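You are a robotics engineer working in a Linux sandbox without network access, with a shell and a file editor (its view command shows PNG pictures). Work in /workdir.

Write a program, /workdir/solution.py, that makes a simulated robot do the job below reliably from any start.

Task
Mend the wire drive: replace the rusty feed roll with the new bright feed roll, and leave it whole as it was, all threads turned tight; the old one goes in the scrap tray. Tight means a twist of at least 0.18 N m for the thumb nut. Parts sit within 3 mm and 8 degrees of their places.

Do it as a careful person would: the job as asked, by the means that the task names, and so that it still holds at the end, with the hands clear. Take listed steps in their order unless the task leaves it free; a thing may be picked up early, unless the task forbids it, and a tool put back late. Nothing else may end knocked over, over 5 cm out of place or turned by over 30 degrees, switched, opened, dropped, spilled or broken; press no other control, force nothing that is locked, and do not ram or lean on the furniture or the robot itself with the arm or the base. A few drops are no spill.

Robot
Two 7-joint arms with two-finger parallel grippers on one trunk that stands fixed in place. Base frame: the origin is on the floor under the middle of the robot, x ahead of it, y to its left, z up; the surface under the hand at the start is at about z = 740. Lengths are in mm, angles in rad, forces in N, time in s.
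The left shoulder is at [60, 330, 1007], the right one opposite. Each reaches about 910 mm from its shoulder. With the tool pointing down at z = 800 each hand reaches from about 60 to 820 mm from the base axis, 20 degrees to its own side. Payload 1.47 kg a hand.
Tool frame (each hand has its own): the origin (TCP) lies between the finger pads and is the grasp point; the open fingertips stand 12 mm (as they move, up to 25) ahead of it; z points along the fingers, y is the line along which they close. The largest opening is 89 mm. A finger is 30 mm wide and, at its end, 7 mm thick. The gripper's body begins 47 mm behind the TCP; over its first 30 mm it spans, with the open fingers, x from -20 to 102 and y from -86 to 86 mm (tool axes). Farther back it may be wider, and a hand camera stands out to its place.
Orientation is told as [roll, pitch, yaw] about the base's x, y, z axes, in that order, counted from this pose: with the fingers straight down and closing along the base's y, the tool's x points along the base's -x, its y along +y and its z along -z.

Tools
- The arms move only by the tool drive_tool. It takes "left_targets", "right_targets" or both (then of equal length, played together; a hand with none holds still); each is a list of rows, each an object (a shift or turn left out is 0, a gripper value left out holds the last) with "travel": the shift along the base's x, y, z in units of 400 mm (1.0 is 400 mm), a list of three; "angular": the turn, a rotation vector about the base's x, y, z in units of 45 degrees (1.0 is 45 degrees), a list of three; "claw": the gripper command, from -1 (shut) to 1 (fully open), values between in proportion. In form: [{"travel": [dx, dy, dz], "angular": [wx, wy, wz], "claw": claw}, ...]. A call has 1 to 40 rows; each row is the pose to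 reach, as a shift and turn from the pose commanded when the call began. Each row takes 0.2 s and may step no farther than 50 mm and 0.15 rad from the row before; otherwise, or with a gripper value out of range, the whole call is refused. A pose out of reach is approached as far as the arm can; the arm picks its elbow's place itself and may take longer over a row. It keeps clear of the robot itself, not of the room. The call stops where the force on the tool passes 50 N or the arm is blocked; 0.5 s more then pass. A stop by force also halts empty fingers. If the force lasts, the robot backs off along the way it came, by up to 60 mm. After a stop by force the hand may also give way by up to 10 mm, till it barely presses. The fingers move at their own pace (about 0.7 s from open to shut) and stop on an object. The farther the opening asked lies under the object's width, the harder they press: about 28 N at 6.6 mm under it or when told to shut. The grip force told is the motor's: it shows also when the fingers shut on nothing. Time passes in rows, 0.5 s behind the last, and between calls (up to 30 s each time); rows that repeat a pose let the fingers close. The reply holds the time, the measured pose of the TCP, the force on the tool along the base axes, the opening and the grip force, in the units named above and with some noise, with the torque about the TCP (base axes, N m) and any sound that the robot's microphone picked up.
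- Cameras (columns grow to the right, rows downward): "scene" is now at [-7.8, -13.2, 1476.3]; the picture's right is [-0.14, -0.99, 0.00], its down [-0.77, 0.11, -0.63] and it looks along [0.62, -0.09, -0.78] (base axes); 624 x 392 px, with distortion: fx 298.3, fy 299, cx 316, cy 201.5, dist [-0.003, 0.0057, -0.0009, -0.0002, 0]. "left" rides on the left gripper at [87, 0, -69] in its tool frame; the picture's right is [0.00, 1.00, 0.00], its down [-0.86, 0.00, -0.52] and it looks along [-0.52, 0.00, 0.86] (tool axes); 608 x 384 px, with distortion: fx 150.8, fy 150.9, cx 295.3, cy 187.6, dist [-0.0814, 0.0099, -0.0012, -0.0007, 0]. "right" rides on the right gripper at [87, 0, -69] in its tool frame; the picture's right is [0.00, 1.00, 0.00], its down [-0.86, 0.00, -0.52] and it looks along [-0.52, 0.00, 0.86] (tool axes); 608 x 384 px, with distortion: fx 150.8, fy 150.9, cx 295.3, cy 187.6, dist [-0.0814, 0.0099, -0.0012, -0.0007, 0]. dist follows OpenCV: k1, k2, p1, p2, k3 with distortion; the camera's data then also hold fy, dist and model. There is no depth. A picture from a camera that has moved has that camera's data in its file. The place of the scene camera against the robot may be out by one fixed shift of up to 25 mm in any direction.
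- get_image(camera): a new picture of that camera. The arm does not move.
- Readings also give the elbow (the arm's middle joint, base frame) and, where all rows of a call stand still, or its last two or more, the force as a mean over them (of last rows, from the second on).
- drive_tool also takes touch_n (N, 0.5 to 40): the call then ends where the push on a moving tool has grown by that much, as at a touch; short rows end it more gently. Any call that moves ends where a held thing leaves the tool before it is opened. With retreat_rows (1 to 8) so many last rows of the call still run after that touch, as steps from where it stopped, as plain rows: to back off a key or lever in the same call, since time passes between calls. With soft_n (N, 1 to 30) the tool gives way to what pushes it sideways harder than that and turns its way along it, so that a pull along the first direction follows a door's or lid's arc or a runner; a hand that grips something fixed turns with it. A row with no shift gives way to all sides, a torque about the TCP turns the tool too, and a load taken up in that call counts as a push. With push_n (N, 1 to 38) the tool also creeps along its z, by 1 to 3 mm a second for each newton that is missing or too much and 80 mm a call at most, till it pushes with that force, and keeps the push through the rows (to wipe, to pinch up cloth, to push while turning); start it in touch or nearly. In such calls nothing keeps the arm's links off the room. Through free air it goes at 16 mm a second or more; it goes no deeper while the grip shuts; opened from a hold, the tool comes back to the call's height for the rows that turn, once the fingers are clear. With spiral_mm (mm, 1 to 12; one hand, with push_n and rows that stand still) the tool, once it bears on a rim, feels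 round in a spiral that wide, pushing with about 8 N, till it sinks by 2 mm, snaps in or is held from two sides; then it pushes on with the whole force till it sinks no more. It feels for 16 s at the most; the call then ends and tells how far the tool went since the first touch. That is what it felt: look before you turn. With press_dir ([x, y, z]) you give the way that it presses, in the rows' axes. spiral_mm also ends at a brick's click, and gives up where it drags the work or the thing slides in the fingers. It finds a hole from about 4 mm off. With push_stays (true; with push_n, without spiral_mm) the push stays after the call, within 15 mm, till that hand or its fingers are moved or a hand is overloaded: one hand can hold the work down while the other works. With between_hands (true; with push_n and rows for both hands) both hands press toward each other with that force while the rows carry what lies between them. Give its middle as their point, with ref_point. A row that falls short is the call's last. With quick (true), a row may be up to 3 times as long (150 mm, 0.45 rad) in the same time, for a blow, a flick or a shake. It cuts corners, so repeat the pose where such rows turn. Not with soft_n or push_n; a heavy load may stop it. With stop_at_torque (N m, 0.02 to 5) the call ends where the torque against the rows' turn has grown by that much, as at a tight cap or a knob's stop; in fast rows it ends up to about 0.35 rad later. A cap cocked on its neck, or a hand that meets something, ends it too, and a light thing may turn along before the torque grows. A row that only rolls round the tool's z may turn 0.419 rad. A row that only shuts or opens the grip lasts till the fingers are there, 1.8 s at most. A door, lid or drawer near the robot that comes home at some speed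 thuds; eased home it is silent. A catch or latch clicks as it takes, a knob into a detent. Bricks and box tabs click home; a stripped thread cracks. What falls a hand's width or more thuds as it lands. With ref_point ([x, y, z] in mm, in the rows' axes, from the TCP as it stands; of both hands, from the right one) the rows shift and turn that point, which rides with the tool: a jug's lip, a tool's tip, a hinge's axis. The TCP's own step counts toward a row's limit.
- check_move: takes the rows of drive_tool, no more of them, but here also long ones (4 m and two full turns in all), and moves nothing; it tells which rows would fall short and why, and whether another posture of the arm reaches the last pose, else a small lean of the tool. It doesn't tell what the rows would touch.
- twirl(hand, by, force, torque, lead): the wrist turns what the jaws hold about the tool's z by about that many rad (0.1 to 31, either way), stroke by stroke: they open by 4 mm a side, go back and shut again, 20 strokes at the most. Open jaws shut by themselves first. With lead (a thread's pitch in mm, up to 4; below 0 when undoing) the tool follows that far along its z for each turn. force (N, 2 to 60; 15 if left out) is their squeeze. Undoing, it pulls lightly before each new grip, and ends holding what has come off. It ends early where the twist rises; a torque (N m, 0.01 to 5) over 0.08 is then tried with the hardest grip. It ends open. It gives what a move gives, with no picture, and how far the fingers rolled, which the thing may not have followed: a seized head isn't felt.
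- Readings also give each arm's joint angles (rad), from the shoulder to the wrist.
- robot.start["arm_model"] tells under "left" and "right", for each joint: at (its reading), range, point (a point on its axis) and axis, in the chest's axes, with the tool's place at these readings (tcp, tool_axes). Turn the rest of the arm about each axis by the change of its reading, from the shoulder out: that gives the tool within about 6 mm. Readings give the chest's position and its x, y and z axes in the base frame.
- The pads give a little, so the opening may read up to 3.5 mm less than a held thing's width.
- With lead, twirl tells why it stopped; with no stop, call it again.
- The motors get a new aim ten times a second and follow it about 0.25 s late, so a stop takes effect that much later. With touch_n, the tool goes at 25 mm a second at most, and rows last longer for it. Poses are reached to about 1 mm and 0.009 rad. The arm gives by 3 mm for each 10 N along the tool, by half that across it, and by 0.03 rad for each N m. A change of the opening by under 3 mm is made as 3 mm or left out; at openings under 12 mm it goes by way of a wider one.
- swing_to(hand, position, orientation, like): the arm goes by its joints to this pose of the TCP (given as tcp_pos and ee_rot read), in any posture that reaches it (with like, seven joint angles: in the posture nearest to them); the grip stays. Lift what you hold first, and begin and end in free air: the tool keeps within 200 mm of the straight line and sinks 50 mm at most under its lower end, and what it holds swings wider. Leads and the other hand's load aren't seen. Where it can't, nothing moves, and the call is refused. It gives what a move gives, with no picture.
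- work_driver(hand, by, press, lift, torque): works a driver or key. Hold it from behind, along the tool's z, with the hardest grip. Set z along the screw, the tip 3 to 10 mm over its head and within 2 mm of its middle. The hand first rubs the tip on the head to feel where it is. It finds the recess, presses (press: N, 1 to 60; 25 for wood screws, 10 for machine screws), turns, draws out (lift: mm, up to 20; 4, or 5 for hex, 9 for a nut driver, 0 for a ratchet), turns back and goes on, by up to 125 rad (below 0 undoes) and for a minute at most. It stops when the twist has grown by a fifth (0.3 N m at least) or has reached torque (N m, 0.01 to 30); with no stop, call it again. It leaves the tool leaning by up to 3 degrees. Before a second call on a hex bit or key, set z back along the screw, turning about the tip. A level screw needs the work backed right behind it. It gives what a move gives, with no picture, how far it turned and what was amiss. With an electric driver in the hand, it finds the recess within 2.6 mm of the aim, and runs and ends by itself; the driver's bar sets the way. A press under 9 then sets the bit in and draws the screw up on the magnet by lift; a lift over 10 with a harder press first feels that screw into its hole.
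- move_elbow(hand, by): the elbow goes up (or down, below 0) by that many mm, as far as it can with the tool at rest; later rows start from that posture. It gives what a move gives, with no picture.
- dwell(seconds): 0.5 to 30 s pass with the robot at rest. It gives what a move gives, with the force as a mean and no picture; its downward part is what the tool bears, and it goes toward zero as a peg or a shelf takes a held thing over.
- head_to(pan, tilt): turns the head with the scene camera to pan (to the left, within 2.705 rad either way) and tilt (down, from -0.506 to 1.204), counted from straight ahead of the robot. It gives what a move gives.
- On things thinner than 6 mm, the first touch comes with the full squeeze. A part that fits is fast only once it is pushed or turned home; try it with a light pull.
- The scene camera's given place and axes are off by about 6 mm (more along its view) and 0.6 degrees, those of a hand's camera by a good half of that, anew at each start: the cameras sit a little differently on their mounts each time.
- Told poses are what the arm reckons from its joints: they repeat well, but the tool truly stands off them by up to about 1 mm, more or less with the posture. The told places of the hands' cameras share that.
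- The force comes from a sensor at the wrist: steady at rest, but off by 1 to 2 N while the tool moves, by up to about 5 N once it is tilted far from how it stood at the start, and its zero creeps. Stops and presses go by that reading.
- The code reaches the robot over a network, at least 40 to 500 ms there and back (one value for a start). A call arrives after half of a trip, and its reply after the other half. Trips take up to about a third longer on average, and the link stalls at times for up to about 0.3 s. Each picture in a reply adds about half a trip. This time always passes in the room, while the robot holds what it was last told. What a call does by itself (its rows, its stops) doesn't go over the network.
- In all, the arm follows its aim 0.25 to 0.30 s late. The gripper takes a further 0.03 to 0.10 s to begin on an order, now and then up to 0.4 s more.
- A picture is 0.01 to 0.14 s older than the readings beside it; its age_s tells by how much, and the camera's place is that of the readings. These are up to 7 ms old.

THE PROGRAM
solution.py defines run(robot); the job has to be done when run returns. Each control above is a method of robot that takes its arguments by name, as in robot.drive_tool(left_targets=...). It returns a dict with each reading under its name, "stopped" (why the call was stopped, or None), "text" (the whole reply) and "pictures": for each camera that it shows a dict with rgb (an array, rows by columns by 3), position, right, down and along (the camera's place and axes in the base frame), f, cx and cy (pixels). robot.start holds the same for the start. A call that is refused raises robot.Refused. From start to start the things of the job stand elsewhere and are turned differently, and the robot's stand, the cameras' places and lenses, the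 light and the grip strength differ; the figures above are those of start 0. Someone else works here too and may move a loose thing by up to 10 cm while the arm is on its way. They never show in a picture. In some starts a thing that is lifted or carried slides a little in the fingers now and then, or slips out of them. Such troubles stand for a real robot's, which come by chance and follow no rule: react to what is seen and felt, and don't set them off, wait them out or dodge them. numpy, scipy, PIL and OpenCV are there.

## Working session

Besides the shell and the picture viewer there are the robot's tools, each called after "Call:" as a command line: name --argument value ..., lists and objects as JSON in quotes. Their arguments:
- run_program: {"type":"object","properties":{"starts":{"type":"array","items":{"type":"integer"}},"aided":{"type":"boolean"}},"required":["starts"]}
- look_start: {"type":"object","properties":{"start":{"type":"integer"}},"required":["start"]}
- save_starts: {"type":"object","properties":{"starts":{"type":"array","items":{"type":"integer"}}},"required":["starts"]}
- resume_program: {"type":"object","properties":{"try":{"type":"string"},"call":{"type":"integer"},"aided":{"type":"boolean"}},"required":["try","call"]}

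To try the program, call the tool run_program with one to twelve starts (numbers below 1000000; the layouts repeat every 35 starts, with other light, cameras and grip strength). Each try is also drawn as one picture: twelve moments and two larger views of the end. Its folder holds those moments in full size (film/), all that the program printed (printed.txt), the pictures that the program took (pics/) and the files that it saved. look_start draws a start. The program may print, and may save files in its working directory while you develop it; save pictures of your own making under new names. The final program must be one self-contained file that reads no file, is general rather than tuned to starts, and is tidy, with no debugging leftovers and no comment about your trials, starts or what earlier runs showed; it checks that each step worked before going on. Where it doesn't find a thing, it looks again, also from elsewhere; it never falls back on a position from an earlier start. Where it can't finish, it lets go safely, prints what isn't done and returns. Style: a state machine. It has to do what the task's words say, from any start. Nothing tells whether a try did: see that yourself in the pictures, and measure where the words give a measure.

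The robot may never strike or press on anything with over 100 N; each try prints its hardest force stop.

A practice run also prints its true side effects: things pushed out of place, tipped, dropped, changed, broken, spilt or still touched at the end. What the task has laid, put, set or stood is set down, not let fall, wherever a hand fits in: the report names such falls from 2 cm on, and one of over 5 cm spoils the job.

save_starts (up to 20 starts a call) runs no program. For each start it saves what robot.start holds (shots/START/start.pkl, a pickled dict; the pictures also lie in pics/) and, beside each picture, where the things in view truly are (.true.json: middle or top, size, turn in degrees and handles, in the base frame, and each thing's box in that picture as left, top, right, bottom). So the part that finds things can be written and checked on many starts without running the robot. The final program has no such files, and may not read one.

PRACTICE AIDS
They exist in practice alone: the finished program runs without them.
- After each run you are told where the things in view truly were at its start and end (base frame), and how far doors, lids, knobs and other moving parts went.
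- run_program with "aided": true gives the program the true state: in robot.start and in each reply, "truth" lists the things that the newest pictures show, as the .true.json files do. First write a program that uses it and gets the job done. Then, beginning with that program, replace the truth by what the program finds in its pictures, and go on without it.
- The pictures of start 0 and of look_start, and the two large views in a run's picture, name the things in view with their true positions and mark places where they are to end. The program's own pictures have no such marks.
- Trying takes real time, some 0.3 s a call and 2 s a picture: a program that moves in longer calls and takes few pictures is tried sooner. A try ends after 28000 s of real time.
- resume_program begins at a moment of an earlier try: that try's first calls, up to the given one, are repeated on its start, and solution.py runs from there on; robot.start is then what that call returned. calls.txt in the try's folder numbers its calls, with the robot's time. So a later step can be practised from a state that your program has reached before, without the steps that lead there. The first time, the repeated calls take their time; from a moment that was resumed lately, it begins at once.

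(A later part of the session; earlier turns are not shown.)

Call:
run_program --starts '[1,3,12,14,24,10]' --aided true

```text
start 1: the program ran to its end; ended at 1017 s after 499 calls; force stops 0; side effects: none; picture: runs/018_start1/film.png
truly, at the start (base frame, mm): bright feed roll middle [668.0, 133.0, 817.0], turned -90.0 degrees; bright feed roll middle [485.0, 234.0, 747.0], turned 111.0 degrees; axle bridge middle [668.0, 100.0, 841.0], turned -90.0 degrees; thumb nut middle [668.0, 133.0, 853.0], turned -90.0 degrees; thumb nut middle [668.0, 67.0, 853.0], turned -90.0 degrees; finger guard middle [660.0, 100.0, 865.0], turned -90.0 degrees; rusty feed roll middle [668.0, 67.0, 817.0], turned -90.0 degrees; scrap top [638.0, -160.0, 744.0], turned -90.0 degrees; scrap tray middle [638.0, -160.0, 755.0], turned -90.0 degrees
truly, at the end (base frame, mm): bright feed roll middle [668.0, 133.0, 817.0], turned -90.0 degrees; brass spacer middle [668.0, 133.0, 830.0], turned -90.0 degrees; bright feed roll middle [668.0, 67.0, 817.0], turned 111.0 degrees; brass spacer middle [668.0, 67.0, 830.0], turned -90.0 degrees; axle bridge middle [669.0, 101.0, 841.0], turned -90.0 degrees; thumb nut middle [668.0, 133.0, 853.0], turned -166.0 degrees; thumb nut middle [668.0, 67.0, 853.0], turned 162.0 degrees; finger guard middle [660.0, 100.0, 865.0], turned -90.0 degrees; rusty feed roll middle [644.0, -167.0, 751.0], turned -90.0 degrees; scrap top [638.0, -160.0, 744.0], turned -90.0 degrees
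!! 334 pick the fingers shut to 0.0 mm on the left thumb nut
!! 427 snap the guard does not snap home
!! 465 snap the guard does not snap home
!! 481 seat the finger guard has left the fingers
left: 0

start 3: the program ran to its end; ended at 369 s after 211 calls; force stops 0; side effects: none; picture: runs/018_start3/film.png
truly, at the start (base frame, mm): bright feed roll middle [668.0, -17.0, 817.0], turned -90.0 degrees; bright feed roll middle [528.0, -116.0, 747.0], turned -73.0 degrees; axle bridge middle [668.0, -50.0, 841.0], turned -90.0 degrees; thumb nut middle [668.0, -17.0, 853.0], turned -90.0 degrees; thumb nut middle [668.0, -83.0, 853.0], turned -90.0 degrees; finger guard middle [660.0, -50.0, 865.0], turned -90.0 degrees; rusty feed roll middle [668.0, -83.0, 817.0], turned -90.0 degrees; scrap top [638.0, -310.0, 744.0], turned -90.0 degrees
truly, at the end (base frame, mm): bright feed roll middle [668.0, -17.0, 817.0], turned -90.0 degrees; brass spacer middle [668.0, -17.0, 830.0], turned -90.0 degrees; bright feed roll middle [528.0, -116.0, 747.0], turned -73.0 degrees; brass spacer middle [469.0, -185.0, 746.0], turned -90.0 degrees; axle bridge middle [408.0, 25.0, 744.0], turned -90.0 degrees; thumb nut middle [543.0, -214.0, 747.0], turned -118.0 degrees; thumb nut middle [438.0, -94.0, 747.0], turned -170.0 degrees; finger guard middle [513.0, 56.0, 765.0], turned -90.0 degrees; rusty feed roll middle [641.0, -316.0, 751.0], turned -90.0 degrees; scrap top [638.0, -310.0, 744.0], turned -90.0 degrees; scrap tray middle [638.0, -310.0, 755.0], turned -90.0 degrees
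!! 211 search the new roll is not to be found
left: 6

start 12: the program ran to its end; ended at 585 s after 349 calls; force stops 0; side effects: wd rusty is still touched; picture: runs/018_start12/film.png
truly, at the start (base frame, mm): bright feed roll middle [618.0, 233.0, 817.0], turned -90.0 degrees; bright feed roll middle [417.0, 251.0, 747.0], turned -2.0 degrees; axle bridge middle [618.0, 200.0, 841.0], turned -90.0 degrees; thumb nut middle [618.0, 233.0, 853.0], turned -90.0 degrees; thumb nut middle [618.0, 167.0, 853.0], turned -90.0 degrees; finger guard middle [610.0, 200.0, 865.0], turned -90.0 degrees; rusty feed roll middle [618.0, 167.0, 817.0], turned -90.0 degrees; scrap top [588.0, -60.0, 744.0], turned -90.0 degrees; scrap tray middle [588.0, -60.0, 755.0], turned -90.0 degrees
truly, at the end (base frame, mm): bright feed roll middle [618.0, 233.0, 817.0], turned -90.0 degrees; brass spacer middle [618.0, 233.0, 830.0], turned -90.0 degrees; axle bridge middle [358.0, 155.0, 744.0], turned -90.0 degrees; thumb nut middle [493.0, 306.0, 747.0], turned -118.0 degrees; thumb nut middle [508.0, 396.0, 747.0], turned -170.0 degrees; finger guard middle [462.0, 80.0, 765.0], turned -90.0 degrees; rusty feed roll middle [602.0, -60.0, 880.0], turned -90.0 degrees; scrap top [588.0, -60.0, 744.0], turned -90.0 degrees; scrap tray middle [588.0, -60.0, 755.0], turned -90.0 degrees; leaflet middle [875.0, 170.0, 873.0], turned -92.0 degrees
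!! 199 scrap the scrap tray is not where it was
!! 214 scrap the scrap tray is not where it was
!! 229 scrap the scrap tray is not where it was
!! 244 scrap the scrap tray is not where it was
!! 259 scrap the scrap tray is not where it was
!! 274 scrap the scrap tray is not where it was
!! 289 scrap the scrap tray is not where it was
!! 304 scrap the scrap tray is not where it was
!! 319 scrap the scrap tray is not where it was
!! 334 scrap the scrap tray is not where it was
!! 349 scrap the scrap tray is not where it was
left: 7

start 14: the program ran to its end; ended at 348 s after 205 calls; force stops 0; side effects: none; picture: runs/018_start14/film.png
truly, at the start (base frame, mm): bright feed roll middle [668.0, -17.0, 817.0], turned -90.0 degrees; bright feed roll middle [756.0, 187.0, 747.0], turned -41.0 degrees; axle bridge middle [668.0, -50.0, 841.0], turned -90.0 degrees; thumb nut middle [668.0, -17.0, 853.0], turned -90.0 degrees; thumb nut middle [668.0, -83.0, 853.0], turned -90.0 degrees; finger guard middle [660.0, -50.0, 865.0], turned -90.0 degrees; rusty feed roll middle [668.0, -83.0, 817.0], turned -90.0 degrees; scrap top [638.0, -310.0, 744.0], turned -90.0 degrees; scrap tray middle [638.0, -310.0, 755.0], turned -90.0 degrees
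truly, at the end (base frame, mm): bright feed roll middle [668.0, -17.0, 817.0], turned -90.0 degrees; bright feed roll middle [756.0, 187.0, 747.0], turned -41.0 degrees; brass spacer middle [483.0, -214.0, 746.0], turned -90.0 degrees; axle bridge middle [438.0, -49.0, 744.0], turned -90.0 degrees; thumb nut middle [558.0, 116.0, 747.0], turned -118.0 degrees; thumb nut middle [559.0, -216.0, 747.0], turned -167.0 degrees; finger guard middle [568.0, -50.0, 763.0], turned -90.0 degrees; rusty feed roll middle [642.0, -317.0, 751.0], turned -90.0 degrees; scrap top [638.0, -310.0, 744.0], turned -90.0 degrees; leaflet middle [902.0, -11.0, 873.0], turned -91.0 degrees
!! 25 lay the finger guard has left the fingers
!! 205 search the new roll is not to be found
left: 6

start 24: the program ran to its end; ended at 956 s after 576 calls; force stops 0; side effects: none; picture: runs/018_start24/film.png
truly, at the start (base frame, mm): bright feed roll middle [668.0, 83.0, 817.0], turned -90.0 degrees; bright feed roll middle [585.0, 99.0, 747.0], turned -179.0 degrees; axle bridge middle [668.0, 50.0, 841.0], turned -90.0 degrees; thumb nut middle [668.0, 83.0, 853.0], turned -90.0 degrees; thumb nut middle [668.0, 17.0, 853.0], turned -90.0 degrees; finger guard middle [660.0, 50.0, 865.0], turned -90.0 degrees; rusty feed roll middle [668.0, 17.0, 817.0], turned -90.0 degrees; scrap top [638.0, -210.0, 744.0], turned -90.0 degrees
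truly, at the end (base frame, mm): bright feed roll middle [668.0, 83.0, 817.0], turned -90.0 degrees; brass spacer middle [668.0, 83.0, 830.0], turned -90.0 degrees; bright feed roll middle [668.0, 17.0, 817.0], turned -90.0 degrees; brass spacer middle [668.0, 17.0, 830.0], turned -90.0 degrees; axle bridge middle [668.0, 50.0, 841.0], turned -90.0 degrees; thumb nut middle [668.0, 83.0, 853.0], turned 158.0 degrees; thumb nut middle [668.0, 17.0, 853.0], turned 160.0 degrees; finger guard middle [660.0, 50.0, 865.0], turned -90.0 degrees; rusty feed roll middle [642.0, -216.0, 751.0], turned -90.0 degrees; scrap top [638.0, -210.0, 744.0], turned -90.0 degrees
!! 426 snap the guard does not snap home
!! 464 snap the guard does not snap home
!! 502 snap the guard does not snap home
!! 540 snap the guard does not snap home
left: 0

start 10: the program ran to its end; ended at 48 s after 34 calls; force stops 0; side effects: none; picture: runs/018_start10/film.png
truly, at the start (base frame, mm): bright feed roll middle [668.0, -67.0, 817.0], turned -90.0 degrees; bright feed roll middle [675.0, 124.0, 747.0], turned -139.0 degrees; axle bridge middle [668.0, -100.0, 841.0], turned -90.0 degrees; thumb nut middle [668.0, -67.0, 853.0], turned -90.0 degrees; thumb nut middle [668.0, -133.0, 853.0], turned -90.0 degrees; finger guard middle [660.0, -100.0, 865.0], turned -90.0 degrees; rusty feed roll middle [668.0, -133.0, 817.0], turned -90.0 degrees; scrap top [638.0, -360.0, 744.0], turned -90.0 degrees
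truly, at the end (base frame, mm): bright feed roll middle [668.0, -67.0, 817.0], turned -90.0 degrees; brass spacer middle [668.0, -67.0, 830.0], turned -90.0 degrees; bright feed roll middle [675.0, 124.0, 747.0], turned -139.0 degrees; brass spacer middle [668.0, -133.0, 830.0], turned -90.0 degrees; axle bridge middle [668.0, -100.0, 841.0], turned -90.0 degrees; thumb nut middle [668.0, -67.0, 853.0], turned -90.0 degrees; thumb nut middle [668.0, -133.0, 853.0], turned -90.0 degrees; finger guard middle [660.0, -100.0, 865.0], turned -90.0 degrees; rusty feed roll middle [668.0, -133.0, 817.0], turned -90.0 degrees; scrap top [638.0, -360.0, 744.0], turned -90.0 degrees
!! 7 survey the hand camera does not see the drive
!! 13 survey the hand camera does not see the drive
!! 19 survey the hand camera does not see the drive
!! 25 survey the hand camera does not see the drive
!! 31 survey the hand camera does not see the drive
left: 0
```

```bash
cd /workdir && awk '/## FIND new roll/{f=1} f' runs/018_start1/log.txt | cut -c1-400 | head -150
```

```text
## FIND new roll
218 R t456  3r d[ 0.   0.  53.8] a0.00 -> [643.4, -162.2, 824.6] [0.002, -0.002, -1.571] F [0.2, 0.2, 0.6] Tz 0.01 w 52.5 j7 -1.2 
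219 R t459  8r d[-223.8 -118.   135.1] a0.00 -> [419.4, -280.4, 959.3] [0.002, -0.002, -1.571] F [0.8, 0.2, 0.4] Tz 0.01 w 52.5 j7 -1.5 
220 R t460 swing_to -> [329.7, -320.4, 1080.0] [0.007, -0.002, -1.569] F [0.0, 0.0, 0.6] Tz 0.0 w 52.5 j7 -1.6 
221 L t463  8r d[ 156.  -86. -255.] a0.00 c52 -> [486.3, 234.2, 825.1] [0.003, 0.004, 1.568] F [-0.4, -0.2, -0.1] Tz 0.02 w 52.5 j7 -1.3 
222 L t464  2r d[ 0.  0. -3.] a0.00 c52 -> [486.3, 234.3, 821.9] [0.002, 0.005, 1.568] F [-0.7, 0.2, -0.1] Tz 0.02 w 52.5 j7 -1.3 
223 PIC left 8
     T [('bright', [668.0, 133.0, 817.0], -90.0, 0), ('bright', [485.0, 234.0, 747.0], 111.0, 0), ('rusty ', [644.0, -167.0, 751.0], -90.0, 0)]
   pose [486.   233.99   0.  ]
## PICK new roll
224 L t467  2r d[  0.   0. -36.] a0.00 -> [486.0, 233.7, 786.5] [0.002, 0.005, 1.568] F [-0.5, 0.0, -0.1] Tz 0.02 w 52.5 j7 -1.3 
225 L t469  5r d[  0.   0. -19.] a0.00 touch_n=5 -> [486.4, 233.6, 767.5] [0.002, 0.005, 1.568] F [-0.4, 0.3, 0.0] Tz 0.01 w 52.5 j7 -1.3 
226 L t470  1r d[0. 0. 0.] a0.00 c0 -> [486.2, 233.6, 767.5] [0.0, 0.005, 1.568] F [0.0, 0.0, 0.3] Tz 0.02 w 36.5 j7 -1.3 
   offset 0.39
## SEAT new roll
227 L t472  3r d[ 0.  0. 62.] a0.00 -> [486.1, 234.0, 829.3] [0.002, 0.005, 1.568] F [-0.1, 0.3, -1.2] Tz 0.02 w 36.5 j7 -1.3 
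228 L t475  7r d[  57.1 -167.8    0. ] a0.01 -> [543.7, 66.0, 829.0] [0.001, 0.005, 1.572] F [-0.7, -0.2, -1.2] Tz 0.03 w 36.5 j7 -1.0 
229 L t476  3r d[ 0.  0. 64.] a0.00 -> [543.3, 66.7, 893.1] [0.002, 0.003, 1.576] F [-0.5, -0.1, -0.8] Tz 0.02 w 36.5 j7 -1.0 
230 L t478  2r d[ 0. -0.  7.] a0.00 -> [543.1, 65.3, 899.9] [0.002, 0.005, 1.576] F [-0.8, 0.1, -1.3] Tz 0.01 w 36.5 j7 -1.0 
231 L t480  6r d[125.    0.4   0. ] a0.00 -> [667.8, 66.8, 900.1] [0.002, 0.003, 1.576] F [-0.3, 0.0, -1.1] Tz 0.01 w 36.5 j7 -1.1 
232 L t481  2r d[ 0. -0. -7.] a0.00 -> [668.6, 66.8, 893.5] [0.002, 0.005, 1.576] F [-0.2, 0.0, -0.6] Tz 0.02 w 36.5 j7 -1.1 
233 L t486 16r d[  0.   0. -62.] a0.00 touch_n=4 -> [668.4, 66.9, 837.7] [0.002, 0.005, 1.576] F [-0.9, 0.0, 0.4] Tz 0.01 w 36.5 j7 -1.1 stopped in row 16 (left hand): TOUCH
234 L t487  1r d[0. 0. 0.] a0.00 c52 -> [668.4, 66.9, 837.8] [0.002, 0.005, 1.576] F [-0.4, 0.4, 0.2] Tz 0.02 w 51.8 j7 -1.1 
>> new roll: to the drive, done
## FIND spacer
235 L t489  3r d[ 0.   0.  61.3] a0.00 -> [668.8, 66.9, 899.1] [0.002, 0.005, 1.576] F [-0.6, 0.1, 0.1] Tz 0.02 w 51.8 j7 -1.1 
236 L t491  8r d[-259.1  -89.2   -0. ] a-0.01 c36 -> [408.8, -22.2, 899.4] [-0.002, 0.003, 1.569] F [-0.8, 0.1, -0.2] Tz 0.02 w 35.8 j7 -0.7 
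237 L t493  3r d[  0.1  -0.1 -77.1] a0.00 c36 -> [409.3, -22.6, 821.8] [0.0, 0.003, 1.571] F [-0.1, 0.1, -0.4] Tz 0.02 w 35.8 j7 -0.7 
238 PIC left 9
     T [('brass ', [668.0, 133.0, 830.0], -90.0, 0), ('brass ', [409.0, -22.0, 746.0], -90.0, 0)]
   pose [409.2  -22.5    0.01]
## PICK spacer
239 L t495  2r d[  0.   0. -38.] a0.00 -> [409.7, -23.1, 783.8] [0.0, 0.003, 1.569] F [-0.4, 0.3, -0.2] Tz 0.02 w 35.8 j7 -0.6 
240 L t497  5r d[  0.   0. -17.] a0.00 touch_n=5 -> [409.7, -22.7, 767.5] [-0.002, 0.003, 1.569] F [-0.4, 0.5, 0.0] Tz 0.02 w 35.8 j7 -0.6 
241 L t499  1r d[0. 0. 0.] a0.00 c0 -> [409.8, -22.9, 766.5] [-0.002, 0.003, 1.569] F [-0.4, 0.3, 0.0] Tz 0.01 w 19.8 j7 -0.6 
   offset 0.40
## SEAT spacer
242 L t501  3r d[ 0.  0. 62.] a0.00 -> [409.6, -23.1, 829.3] [-0.002, 0.003, 1.571] F [-0.1, 0.3, -0.1] Tz 0.02 w 19.8 j7 -0.7 
243 L t503  7r d[133.9  88.7   0. ] a0.01 -> [543.2, 66.0, 828.9] [0.0, 0.003, 1.569] F [-0.7, 0.3, -0.2] Tz 0.02 w 19.8 j7 -1.0 
244 L t505  3r d[ 0.  0. 64.] a0.00 -> [543.0, 65.7, 892.9] [0.0, 0.003, 1.569] F [-0.3, 0.4, -0.4] Tz 0.01 w 19.8 j7 -1.0 
245 L t506  2r d[ 0. -0.  7.] a0.00 -> [542.8, 66.0, 899.7] [-0.002, 0.003, 1.569] F [-0.5, 0.2, -0.4] Tz 0.01 w 19.8 j7 -1.0 
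246 L t508  6r d[125.    0.4   0. ] a0.00 -> [668.0, 66.0, 899.9] [-0.002, 0.003, 1.569] F [-0.5, 0.3, -0.6] Tz 0.02 w 19.8 j7 -1.1 
247 L t510  2r d[ 0. -0. -7.] a0.00 -> [668.1, 65.9, 893.0] [-0.002, 0.003, 1.569] F [-0.6, 0.2, -0.1] Tz 0.01 w 19.8 j7 -1.1 
248 L t513 12r d[  0.   0. -48.] a0.00 touch_n=4 -> [668.5, 66.1, 850.9] [0.0, 0.003, 1.569] F [-1.0, 0.3, 0.1] Tz 0.01 w 19.8 j7 -1.1 stopped in row 12 (left hand): TOUCH
249 L t515  1r d[0. 0. 0.] a0.00 c36 -> [668.5, 66.1, 850.9] [0.0, 0.003, 1.569] F [-0.7, 0.5, 0.2] Tz 0.01 w 35.8 j7 -1.1 
>> spacer: to the drive, done
## FIND axle bridge
250 L t516  3r d[ 0.   0.  48.1] a0.00 -> [668.0, 66.5, 899.0] [0.0, 0.003, 1.569] F [-0.5, 0.4, -0.1] Tz 0.01 w 35.8 j7 -1.1 
251 L t519  7r d[-260.7   31.9    0. ] a0.00 c40 -> [407.6, 98.2, 898.6] [-0.002, 0.003, 1.571] F [-0.8, 0.2, 0.1] Tz 0.01 w 40.0 j7 -1.0 
252 L t521  3r d[ -0.    0.1 -77.4] a0.00 c40 -> [407.3, 98.7, 821.9] [0.0, 0.003, 1.569] F [-0.5, 0.2, -0.4] Tz 0.01 w 40.0 j7 -1.0 
253 PIC left 10
     T [('axle b', [408.0, 99.0, 744.0], -90.0, 0)]
   pose [407.53 100.31   0.  ]
## PICK axle bridge
254 L t523  2r d[  0.1   1.8 -40.5] a-0.01 -> [407.0, 99.9, 780.9] [0.0, 0.003, 1.569] F [-0.5, 0.3, 0.4] Tz 0.01 w 40.0 j7 -0.9 
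255 L t525  4r d[  0.    0.  -14.5] a0.00 touch_n=5 -> [407.4, 99.9, 766.2] [0.0, 0.003, 1.569] F [-0.7, 0.5, 0.0] Tz 0.02 w 40.0 j7 -0.9 
256 L t526  1r d[0. 0. 0.] a0.00 c0 -> [407.4, 100.0, 766.4] [0.0, 0.003, 1.569] F [-0.5, 0.3, 0.2] Tz 0.01 w 24.0 j7 -0.9 
   offset 0.31
## SEAT axle bridge
257 L t528  3r d[ 0.  0. 62.] a0.00 -> [407.6, 100.0, 828.8] [0.0, 0.003, 1.571] F [-0.3, 0.2, -0.2] Tz 0.02 w 24.0 j7 -1.0 
258 L t530  6r d[135.4  -1.1   0. ] a0.01 -> [542.8, 99.5, 828.6] [0.0, 0.003, 1.569] F [-0.6, 0.2, -0.5] Tz 0.0 w 24.0 j7 -1.0 
259 L t532  3r d[ 0. -0. 64.] a0.00 -> [542.7, 98.8, 892.5] [0.0, 0.003, 1.569] F [-0.5, 0.4, -0.6] Tz 0.01 w 24.0 j7 -1.1 
260 L t533  2r d[0. 0. 7.] a0.00 -> [543.4, 99.0, 899.2] [0.0, 0.003, 1.569] F [-0.4, 0.1, -0.6] Tz 0.01 w 24.0 j7 -1.1 
261 L t535  6r d[125.    0.5   0. ] a0.00 -> [667.8, 99.7, 899.1] [0.0, 0.003, 1.569] F [-0.6, -0.1, -0.5] Tz 0.02 w 24.0 j7 -1.1 
262 L t537  2r d[ 0.  0. -7.] a0.00 -> [668.0, 99.3, 892.6] [0.0, 0.003, 1.569] F [-0.8, 0.1, -0.3] Tz 0.01 w 24.0 j7 -1.1 
263 L t539  9r d[  0.   0. -36.] a0.00 touch_n=4 -> [668.3, 98.8, 883.0] [0.0, 0.003, 1.569] F [-0.5, 0.0, 0.2] Tz 0.0 w 24.0 j7 -1.1 stopped in row 5 (left hand): TOUCH
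264 L t545  3r d[0. 0. 0.] a0.00 push_n=7 spiral_mm=5 -> [668.4, 102.5, 863.0] [0.002, 0.009, 1.58] F [-1.1, 0.3, 0.9] Tz 0.01 w 24.0 j7 -1.1 the left tool went since the first touch: [0.1, 3.6, -20.0] | stopped in row 3 (left hand): it sank and bears again, or is held from two sides; the commanded pose is now the measured one
265 L t547  2r d[ 0.   0.  -6.5] a0.00 touch_n=4 -> [668.6, 102.2, 863.0] [0.002, 0.009, 1.58] F [-0.6, 0.3, 0.5] Tz 0.02 w 24.0 j7 -1.1 stopped in row 2 (left hand): TOUCH
266 L t548  1r d[0. 0. 0.] a0.00 c40 -> [668.6, 102.2, 863.0] [0.002, 0.009, 1.58] F [-0.3, 0.2, 0.2] Tz 0.02 w 39.7 j7 -1.1 
>> axle bridge: to the drive, done
## FIND right thumb nut
267 L t550  2r d[ 0.  0. 36.] a0.00 -> [668.7, 101.8, 899.2] [0.002, 0.0, 1.578] F [-0.6, 0.0, 0.0] Tz 0.0 w 39.7 j7 -1.1 
268 L t552  7r d[-139.1 -213.    -0.1] a-0.01 c39 -> [529.8, -111.0, 898.3] [0.002, -0.002, 1.572] F [-0.7, 0.3, -0.2] Tz 0.0 w 39.7 j7 -0.7 
269 L t554  3r d[ -0.1   0.1 -74.8] a0.00 c39 -> [529.6, -110.7, 823.5] [0.004, -0.002, 1.575] F [-0.6, 0.1, 0.1] Tz 0.01 w 39.7 j7 -0.7 
270 PIC left 11
     T [('thumb ', [559.0, 295.0, 747.0], -118.0, 0), ('thumb ', [529.0, -111.0, 747.0], -169.0, 0)]
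   pose [ 529.4  -110.8     0.01]
## PICK right thumb nut
271 L t556  2r d[ -0.1  -0.  -36.9] a0.00 -> [529.2, -110.6, 786.4] [0.003, -0.002, 1.572] F [-0.6, 0.4, 0.1] Tz 0.01 w 39.7 j7 -0.7 
272 L t558  5r d[  0.    0.  -17.9] a0.00 touch_n=5 -> [529.4, -111.0, 769.0] [0.003, -0.002, 1.572] F [-0.6, 0.1, 0.3] Tz 0.01 w 39.7 j7 -0.7 
273 L t560  1r d[0. 0. 0.] a0.00 c0 -> [529.4, -111.2, 769.3] [0.002, -0.002, 1.572] F [-0.8, 0.1, 0.6] Tz 0.01 w 26.9 j7 -0.7 
   offset 0.40
## SEAT right thumb nut
274 L t561  3r d[ 0.  0. 62.] a0.00 -> [529.7, -110.6, 831.3] [0.003, -0.002, 1.572] F [-0.9, 0.0, 0.0] Tz 0.01 w 26.9 j7 -0.7 
275 L t564  7r d[ 13.7 177.    0. ] a0.01 -> [543.5, 66.6, 831.4] [0.002, -0.002, 1.575] F [-0.7, 0.0, 0.2] Tz 0.0 w 26.9 j7 -1.0 
276 L t565  3r d[ 0.  0. 64.] a0.00 -> [543.3, 65.7, 895.5] [0.003, -0.002, 1.575] F [-0.4, 0.3, -0.2] Tz 0.01 w 26.9 j7 -1.0 
277 L t567  2r d[ 0. -0.  7.] a0.00 -> [543.2, 66.1, 902.3] [0.002, -0.002, 1.572] F [-0.6, 0.2, -0.1] Tz 0.01 w 26.9 j7 -1.0 
278 L t569  6r d[125.    0.4   0. ] a0.00 -> [668.1, 66.5, 902.3] [-0.002, -0.002, 1.574] F [-0.6, 0.1, 0.0] Tz 0.01 w 26.9 j7 -1.1 
279 L t571  2r d[ 0. -0. -7.] a0.00 -> [668.7, 66.3, 894.7] [-0.002, -0.002, 1.574] F [-0.8, 0.1, 0.0] Tz 0.01 w 26.9 j7 -1.1 
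280 L t573  5r d[  0.    0.  -19.5] a0.00 touch_n=4 -> [668.5, 66.5, 884.1] [0.0, -0.004, 1.574] F [-0.7, 0.1, 0.3] Tz 0.01 w 26.9 j7 -1.1 stopped in row 5 (left hand): TOUCH
281 L t590  3r d[0. 0. 0.] a0.00 push_n=7 spiral_mm=5 -> [667.7, 66.6, 881.1] [-0.005, 0.0, 1.541] F [8.0, -1.7, 4.2] Tz -0.01 w 26.2 j7 -1.1 the left tool went since the first touch: [-0.2, 0.0, -1.2]
282 L t592  3r d[0.  0.  2.4] a0.00 -> [667.7, 66.7, 881.1] [-0.005, 0.002, 1.541] F [9.8, -2.8, 0.9] Tz -0.01 w 26.2 j7 -1.1 
283 L t594  2r d[ 0.   0.  -5.6] a0.00 touch_n=4 -> [667.7, 66.7, 881.0] [-0.007, 0.002, 1.541] F [-0.1, 0.9, 0.4] Tz 0.0 w 26.2 j7 -1.1 stopped in row 2 (left hand): TOUCH
## SCREW right thumb nut
284 L t597 11r d[0. 0. 0.] a3.79 -> [668.3, 66.7, 881.3] [-0.007, -0.002, -0.965] F [2.7, 0.1, -0.5] Tz -0.37 w 26.9 j7 2.4 
285 L t601 14r d[0. 0. 0.] a-5.40 push_n=4 -> [668.4, 67.0, 880.3] [-0.005, -0.004, -0.068] F [1.5, 0.1, 2.8] Tz 0.04 w 26.9 j7 -2.6 
286 L t602  3r d[0.  0.  2.1] a0.00 -> [668.4, 67.1, 880.3] [-0.005, -0.003, -0.07] F [2.9, -0.7, 0.1] Tz 0.02 w 26.9 j7 -2.6 
287 L t604  4r d[0.  0.  3.5] a0.00 -> [668.4, 67.1, 880.3] [-0.007, -0.002, -0.07] F [4.7, -1.4, -4.3] Tz -0.01 w 26.9 j7 -2.6 
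288 L t606  1r d[ 0.   0.  -3.5] a0.00 -> [668.4, 67.1, 880.3] [-0.009, -0.004, -0.07] F [2.0, 0.2, 0.3] Tz -0.01 w 26.9 j7 -2.6 
289 L t607  1r d[-0.3  0.   0. ] a0.00 -> [668.4, 67.2, 880.3] [-0.011, -0.004, -0.07] F [2.2, -0.2, 0.1] Tz -0.01 w 26.9 j7 -2.6 
290 L t609  1r d[0. 0. 0.] a0.00 c39 -> [667.0, 66.9, 880.2] [-0.002, -0.002, -0.07] F [-0.6, 0.1, 0.3] Tz 0.0 w 38.7 j7 -2.6 
291 L t612 14r d[0. 0. 0.] a5.29 -> [667.2, 67.0, 880.2] [-0.007, 0.003, -1.053] F [-0.6, 0.2, 0.3] Tz 0.01 w 38.7 j7 2.4 
292 L t614  1r d[0. 0. 0.] a0.00 c0 -> [668.0, 67.4, 880.4] [-0.005, 0.004, -1.054] F [1.7, 0.8, 0.4] Tz 0.02 w 27.2 j7 2.4 
293 L t618 14r d[ 0.   0.  -1.1] a-5.40 stop_at_torque=0.15 -> [667.5, 67.2, 879.2] [-0.007, 0.004, -0.176] F [-0.4, 0.9, 0.4] Tz 0.02 w 27.2 j7 -2.7 
294 L t619  1r d[0. 0. 0.] a0.00 c39 -> [667.5, 66.6, 879.4] [-0.007, 0.004, -0.176] F [-0.5, 0.2, 0.3] Tz 0.0 w 39.0 j7 -2.7 
295 L t623 15r d[0. 0. 0.] a5.39 -> [667.1, 66.4, 878.7] [-0.007, 0.0, -1.061] F [-0.2, 0.5, 0.2] Tz 0.0 w 39.0 j7 2.4 
296 L t625  1r d[0. 0. 0.] a0.00 c0 -> [668.0, 67.3, 878.9] [-0.005, 0.0, -1.061] F [2.5, 0.7, 0.4] Tz 0.02 w 27.2 j7 2.4 
297 L t628 14r d[ 0.   0.  -1.1] a-5.40 stop_at_torque=0.15 -> [667.9, 67.3, 877.9] [-0.005, -0.002, -0.183] F [3.1, -0.1, 0.5] Tz 0.03 w 27.2 j7 -2.7 
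298 L t630  1r d[0. 0. 0.] a0.00 c39 -> [667.7, 66.9, 877.8] [-0.009, 0.005, -0.179] F [-0.3, 0.0, 0.3] Tz 0.0 w 39.0 j7 -2.7 
299 L t634 15r d[0. 0. 0.] a5.39 -> [667.6, 67.2, 877.7] [-0.01, 0.0, -1.07] F [-0.7, 0.0, 0.3] Tz 0.0 w 39.0 j7 2.3 
300 L t636  1r d[0. 0. 0.] a0.00 c0 -> [668.1, 67.4, 878.0] [-0.009, 0.0, -1.071] F [1.0, 0.6, 0.4] Tz 0.02 w 26.9 j7 2.3 
301 L t640 14r d[ 0.   0.  -1.1] a-5.40 stop_at_torque=0.15 -> [668.0, 66.9, 877.0] [-0.009, 0.0, -0.192] F [2.9, -0.5, 0.4] Tz 0.04 w 26.9 j7 -2.7 
302 L t641  1r d[0. 0. 0.] a0.00 c39 -> [667.2, 66.5, 876.7] [-0.009, 0.0, -0.185] F [-0.3, 0.3, 0.2] Tz 0.01 w 38.7 j7 -2.7 
303 L t645 15r d[0. 0. 0.] a5.40 -> [667.1, 67.0, 877.0] [-0.011, 0.002, -1.065] F [-0.6, 0.3, 0.5] Tz 0.01 w 38.7 j7 2.4 
304 L t647  1r d[0. 0. 0.] a0.00 c0 -> [667.9, 67.3, 877.2] [-0.007, 0.002, -1.066] F [1.8, 0.9, 0.0] Tz 0.01 w 26.9 j7 2.4 
305 L t650 14r d[ 0.   0.  -1.1] a-5.40 stop_at_torque=0.15 -> [667.4, 67.4, 875.9] [-0.007, 0.0, -0.18] F [0.5, 0.4, 0.3] Tz 0.02 w 26.9 j7 -2.7 
306 L t652  1r d[0. 0. 0.] a0.00 c39 -> [667.2, 66.7, 876.1] [-0.005, 0.0, -0.179] F [-0.4, 0.2, 0.3] Tz 0.0 w 38.7 j7 -2.7 
307 L t656 15r d[0. 0. 0.] a5.39 -> [667.7, 66.6, 875.9] [-0.007, 0.001, -1.073] F [-0.5, 0.4, 0.0] Tz 0.0 w 38.7 j7 2.3 
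308 L t657  1r d[0. 0. 0.] a0.00 c0 -> [668.2, 66.8, 875.7] [-0.005, 0.002, -1.075] F [2.5, 0.0, 0.2] Tz 0.02 w 27.2 j7 2.3 
309 L t661 14r d[ 0.   0.  -1.1] a-5.40 stop_at_torque=0.15 -> [668.3, 66.9, 874.7] [-0.005, 0.002, -0.197] F [2.9, 0.5, 0.2] Tz 0.04 w 27.2 j7 -2.7 
310 L t663  1r d[0. 0. 0.] a0.00 c39 -> [668.2, 66.8, 874.6] [-0.005, 0.002, -0.201] F [-0.3, 0.1, 0.3] Tz 0.0 w 39.0 j7 -2.7 
311 L t667 15r d[0. 0. 0.] a5.41 -> [667.0, 66.4, 874.3] [-0.006, 0.0, -1.07] F [-0.5, 0.4, 0.3] Tz 0.0 w 39.0 j7 2.4 
312 L t669  1r d[0. 0. 0.] a0.00 c0 -> [667.7, 67.7, 874.5] [-0.004, -0.002, -1.07] F [1.7, 0.5, 0.2] Tz 0.01 w 26.9 j7 2.3 
313 L t673 14r d[ 0.   0.  -1.1] a-5.40 stop_at_torque=0.15 -> [667.6, 67.1, 873.6] [-0.009, 0.0, -0.183] F [-0.5, 1.0, 0.3] Tz 0.05 w 26.9 j7 -2.7 
314 L t674  1r d[0. 0. 0.] a0.00 c39 -> [667.5, 66.8, 873.7] [-0.009, 0.0, -0.183] F [-0.5, 0.4, 0.2] Tz 0.01 w 38.7 j7 -2.7 
315 L t678 15r d[0. 0. 0.] a5.39 -> [668.0, 66.9, 873.5] [-0.009, 0.0, -1.077] F [-0.2, 0.2, 0.3] Tz 0.02 w 38.7 j7 2.3 
316 L t680  1r d[0. 0. 0.] a0.00 c0 -> [668.1, 67.3, 873.7] [-0.009, 0.0, -1.079] F [-0.9, 0.7, 1.0] Tz 0.01 w 26.2 j7 2.3 
317 L t682 14r d[ 0.   0.  -1.1] a-5.40 stop_at_torque=0.15 -> [668.0, 67.6, 873.7] [-0.006, 0.0, -1.33] F [-0.1, 1.3, 0.5] Tz -0.16 w 26.2 j7 2.1 stopped in row 3 (left hand): the torque grew by the amount asked; the commanded pose is now the measured one
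318 L t683  1r d[0. 0. 0.] a0.00 c39 -> [668.0, 67.7, 873.6] [-0.007, 0.0, -1.33] F [-0.2, 0.4, 0.2] Tz 0.01 w 38.7 j7 2.1 
319 L t684  1r d[0. 0. 0.] a0.00 -> [668.0, 67.7, 873.7] [-0.007, 0.0, -1.33] F [-0.5, 0.4, 0.1] Tz 0.01 w 38.7 j7 2.1 
320 L t687  7r d[0. 0. 0.] a-2.11 -> [667.8, 67.4, 873.6] [-0.003, 0.002, 2.845] F [-0.3, 0.3, 0.2] Tz 0.01 w 38.7 j7 0.1 
321 L t688  1r d[0. 0. 0.] a0.00 c0 -> [667.8, 67.1, 874.0] [-0.002, 0.002, 2.847] F [-0.8, -0.7, 0.5] Tz -0.01 w 26.2 j7 0.1 
322 L t689  1r d[0. 0. 0.] a-0.08 -> [667.8, 67.1, 874.0] [-0.004, 0.002, 2.777] F [-0.4, -0.5, 0.0] Tz 0.2 w 26.2 j7 0.1 
323 L t691  1r d[0. 0. 0.] a-0.08 -> [667.8, 67.1, 874.0] [-0.004, 0.002, 2.695] F [0.1, -0.4, 0.0] Tz 0.3 w 26.2 j7 0.0 
324 L t692  1r d[0. 0. 0.] a-0.08 -> [667.8, 67.1, 874.0] [-0.004, 0.002, 2.62] F [-0.5, 0.4, 0.4] Tz 0.27 w 26.2 j7 -0.1 
325 L t693  1r d[0. 0. 0.] a-0.08 -> [667.9, 67.1, 874.0] [-0.003, 0.004, 2.541] F [0.3, -0.1, 0.2] Tz 0.36 w 26.2 j7 -0.1 
>> right thumb nut: tightened with 0.37 N m
326 L t694  1r d[0. 0. 0.] a0.00 c39 -> [667.9, 67.1, 874.0] [-0.002, 0.004, 2.527] F [-0.2, 0.3, 0.2] Tz 0.0 w 38.7 j7 -0.2 
>> right thumb nut: to the drive, done
## FIND left thumb nut
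327 L t696  2r d[ 0.   0.  25.3] a0.00 -> [667.8, 67.3, 899.4] [-0.002, 0.004, 2.527] F [-0.5, 0.2, 0.2] Tz 0.01 w 38.7 j7 -0.2 
328 L t699  8r d[-109.2  227.4   -0.2] a-0.96 c39 -> [558.3, 294.7, 898.8] [-0.005, 0.002, 1.574] F [-0.4, 0.4, 0.1] Tz 0.0 w 38.7 j7 -1.5 
329 L t700  3r d[  0.1   0.  -74.9] a0.00 c39 -> [558.6, 294.2, 823.6] [-0.003, 0.0, 1.574] F [-0.3, 0.4, 0.5] Tz 0.0 w 38.7 j7 -1.4 
330 PIC left 12
     T [('thumb ', [559.0, 295.0, 747.0], -118.0, 0), ('thumb ', [668.0, 67.0, 853.0], 162.0, 0)]
   pose [558.7 294.8   0. ]
## PICK left thumb nut
331 L t703  2r d[  0.    0.2 -36.9] a0.00 -> [558.5, 294.6, 786.6] [-0.003, 0.0, 1.574] F [-0.5, 0.2, 0.0] Tz 0.01 w 38.7 j7 -1.4 
332 L t705  5r d[  0.    0.  -17.9] a0.00 touch_n=5 -> [558.8, 294.3, 769.8] [-0.003, 0.0, 1.574] F [-0.3, 0.4, 0.0] Tz 0.01 w 38.7 j7 -1.4 
333 L t706  1r d[0. 0. 0.] a0.00 c0 -> [558.9, 294.4, 768.8] [-0.003, 0.0, 1.574] F [-0.4, 0.4, 0.2] Tz 0.0 w 0.0 j7 -1.4 
```

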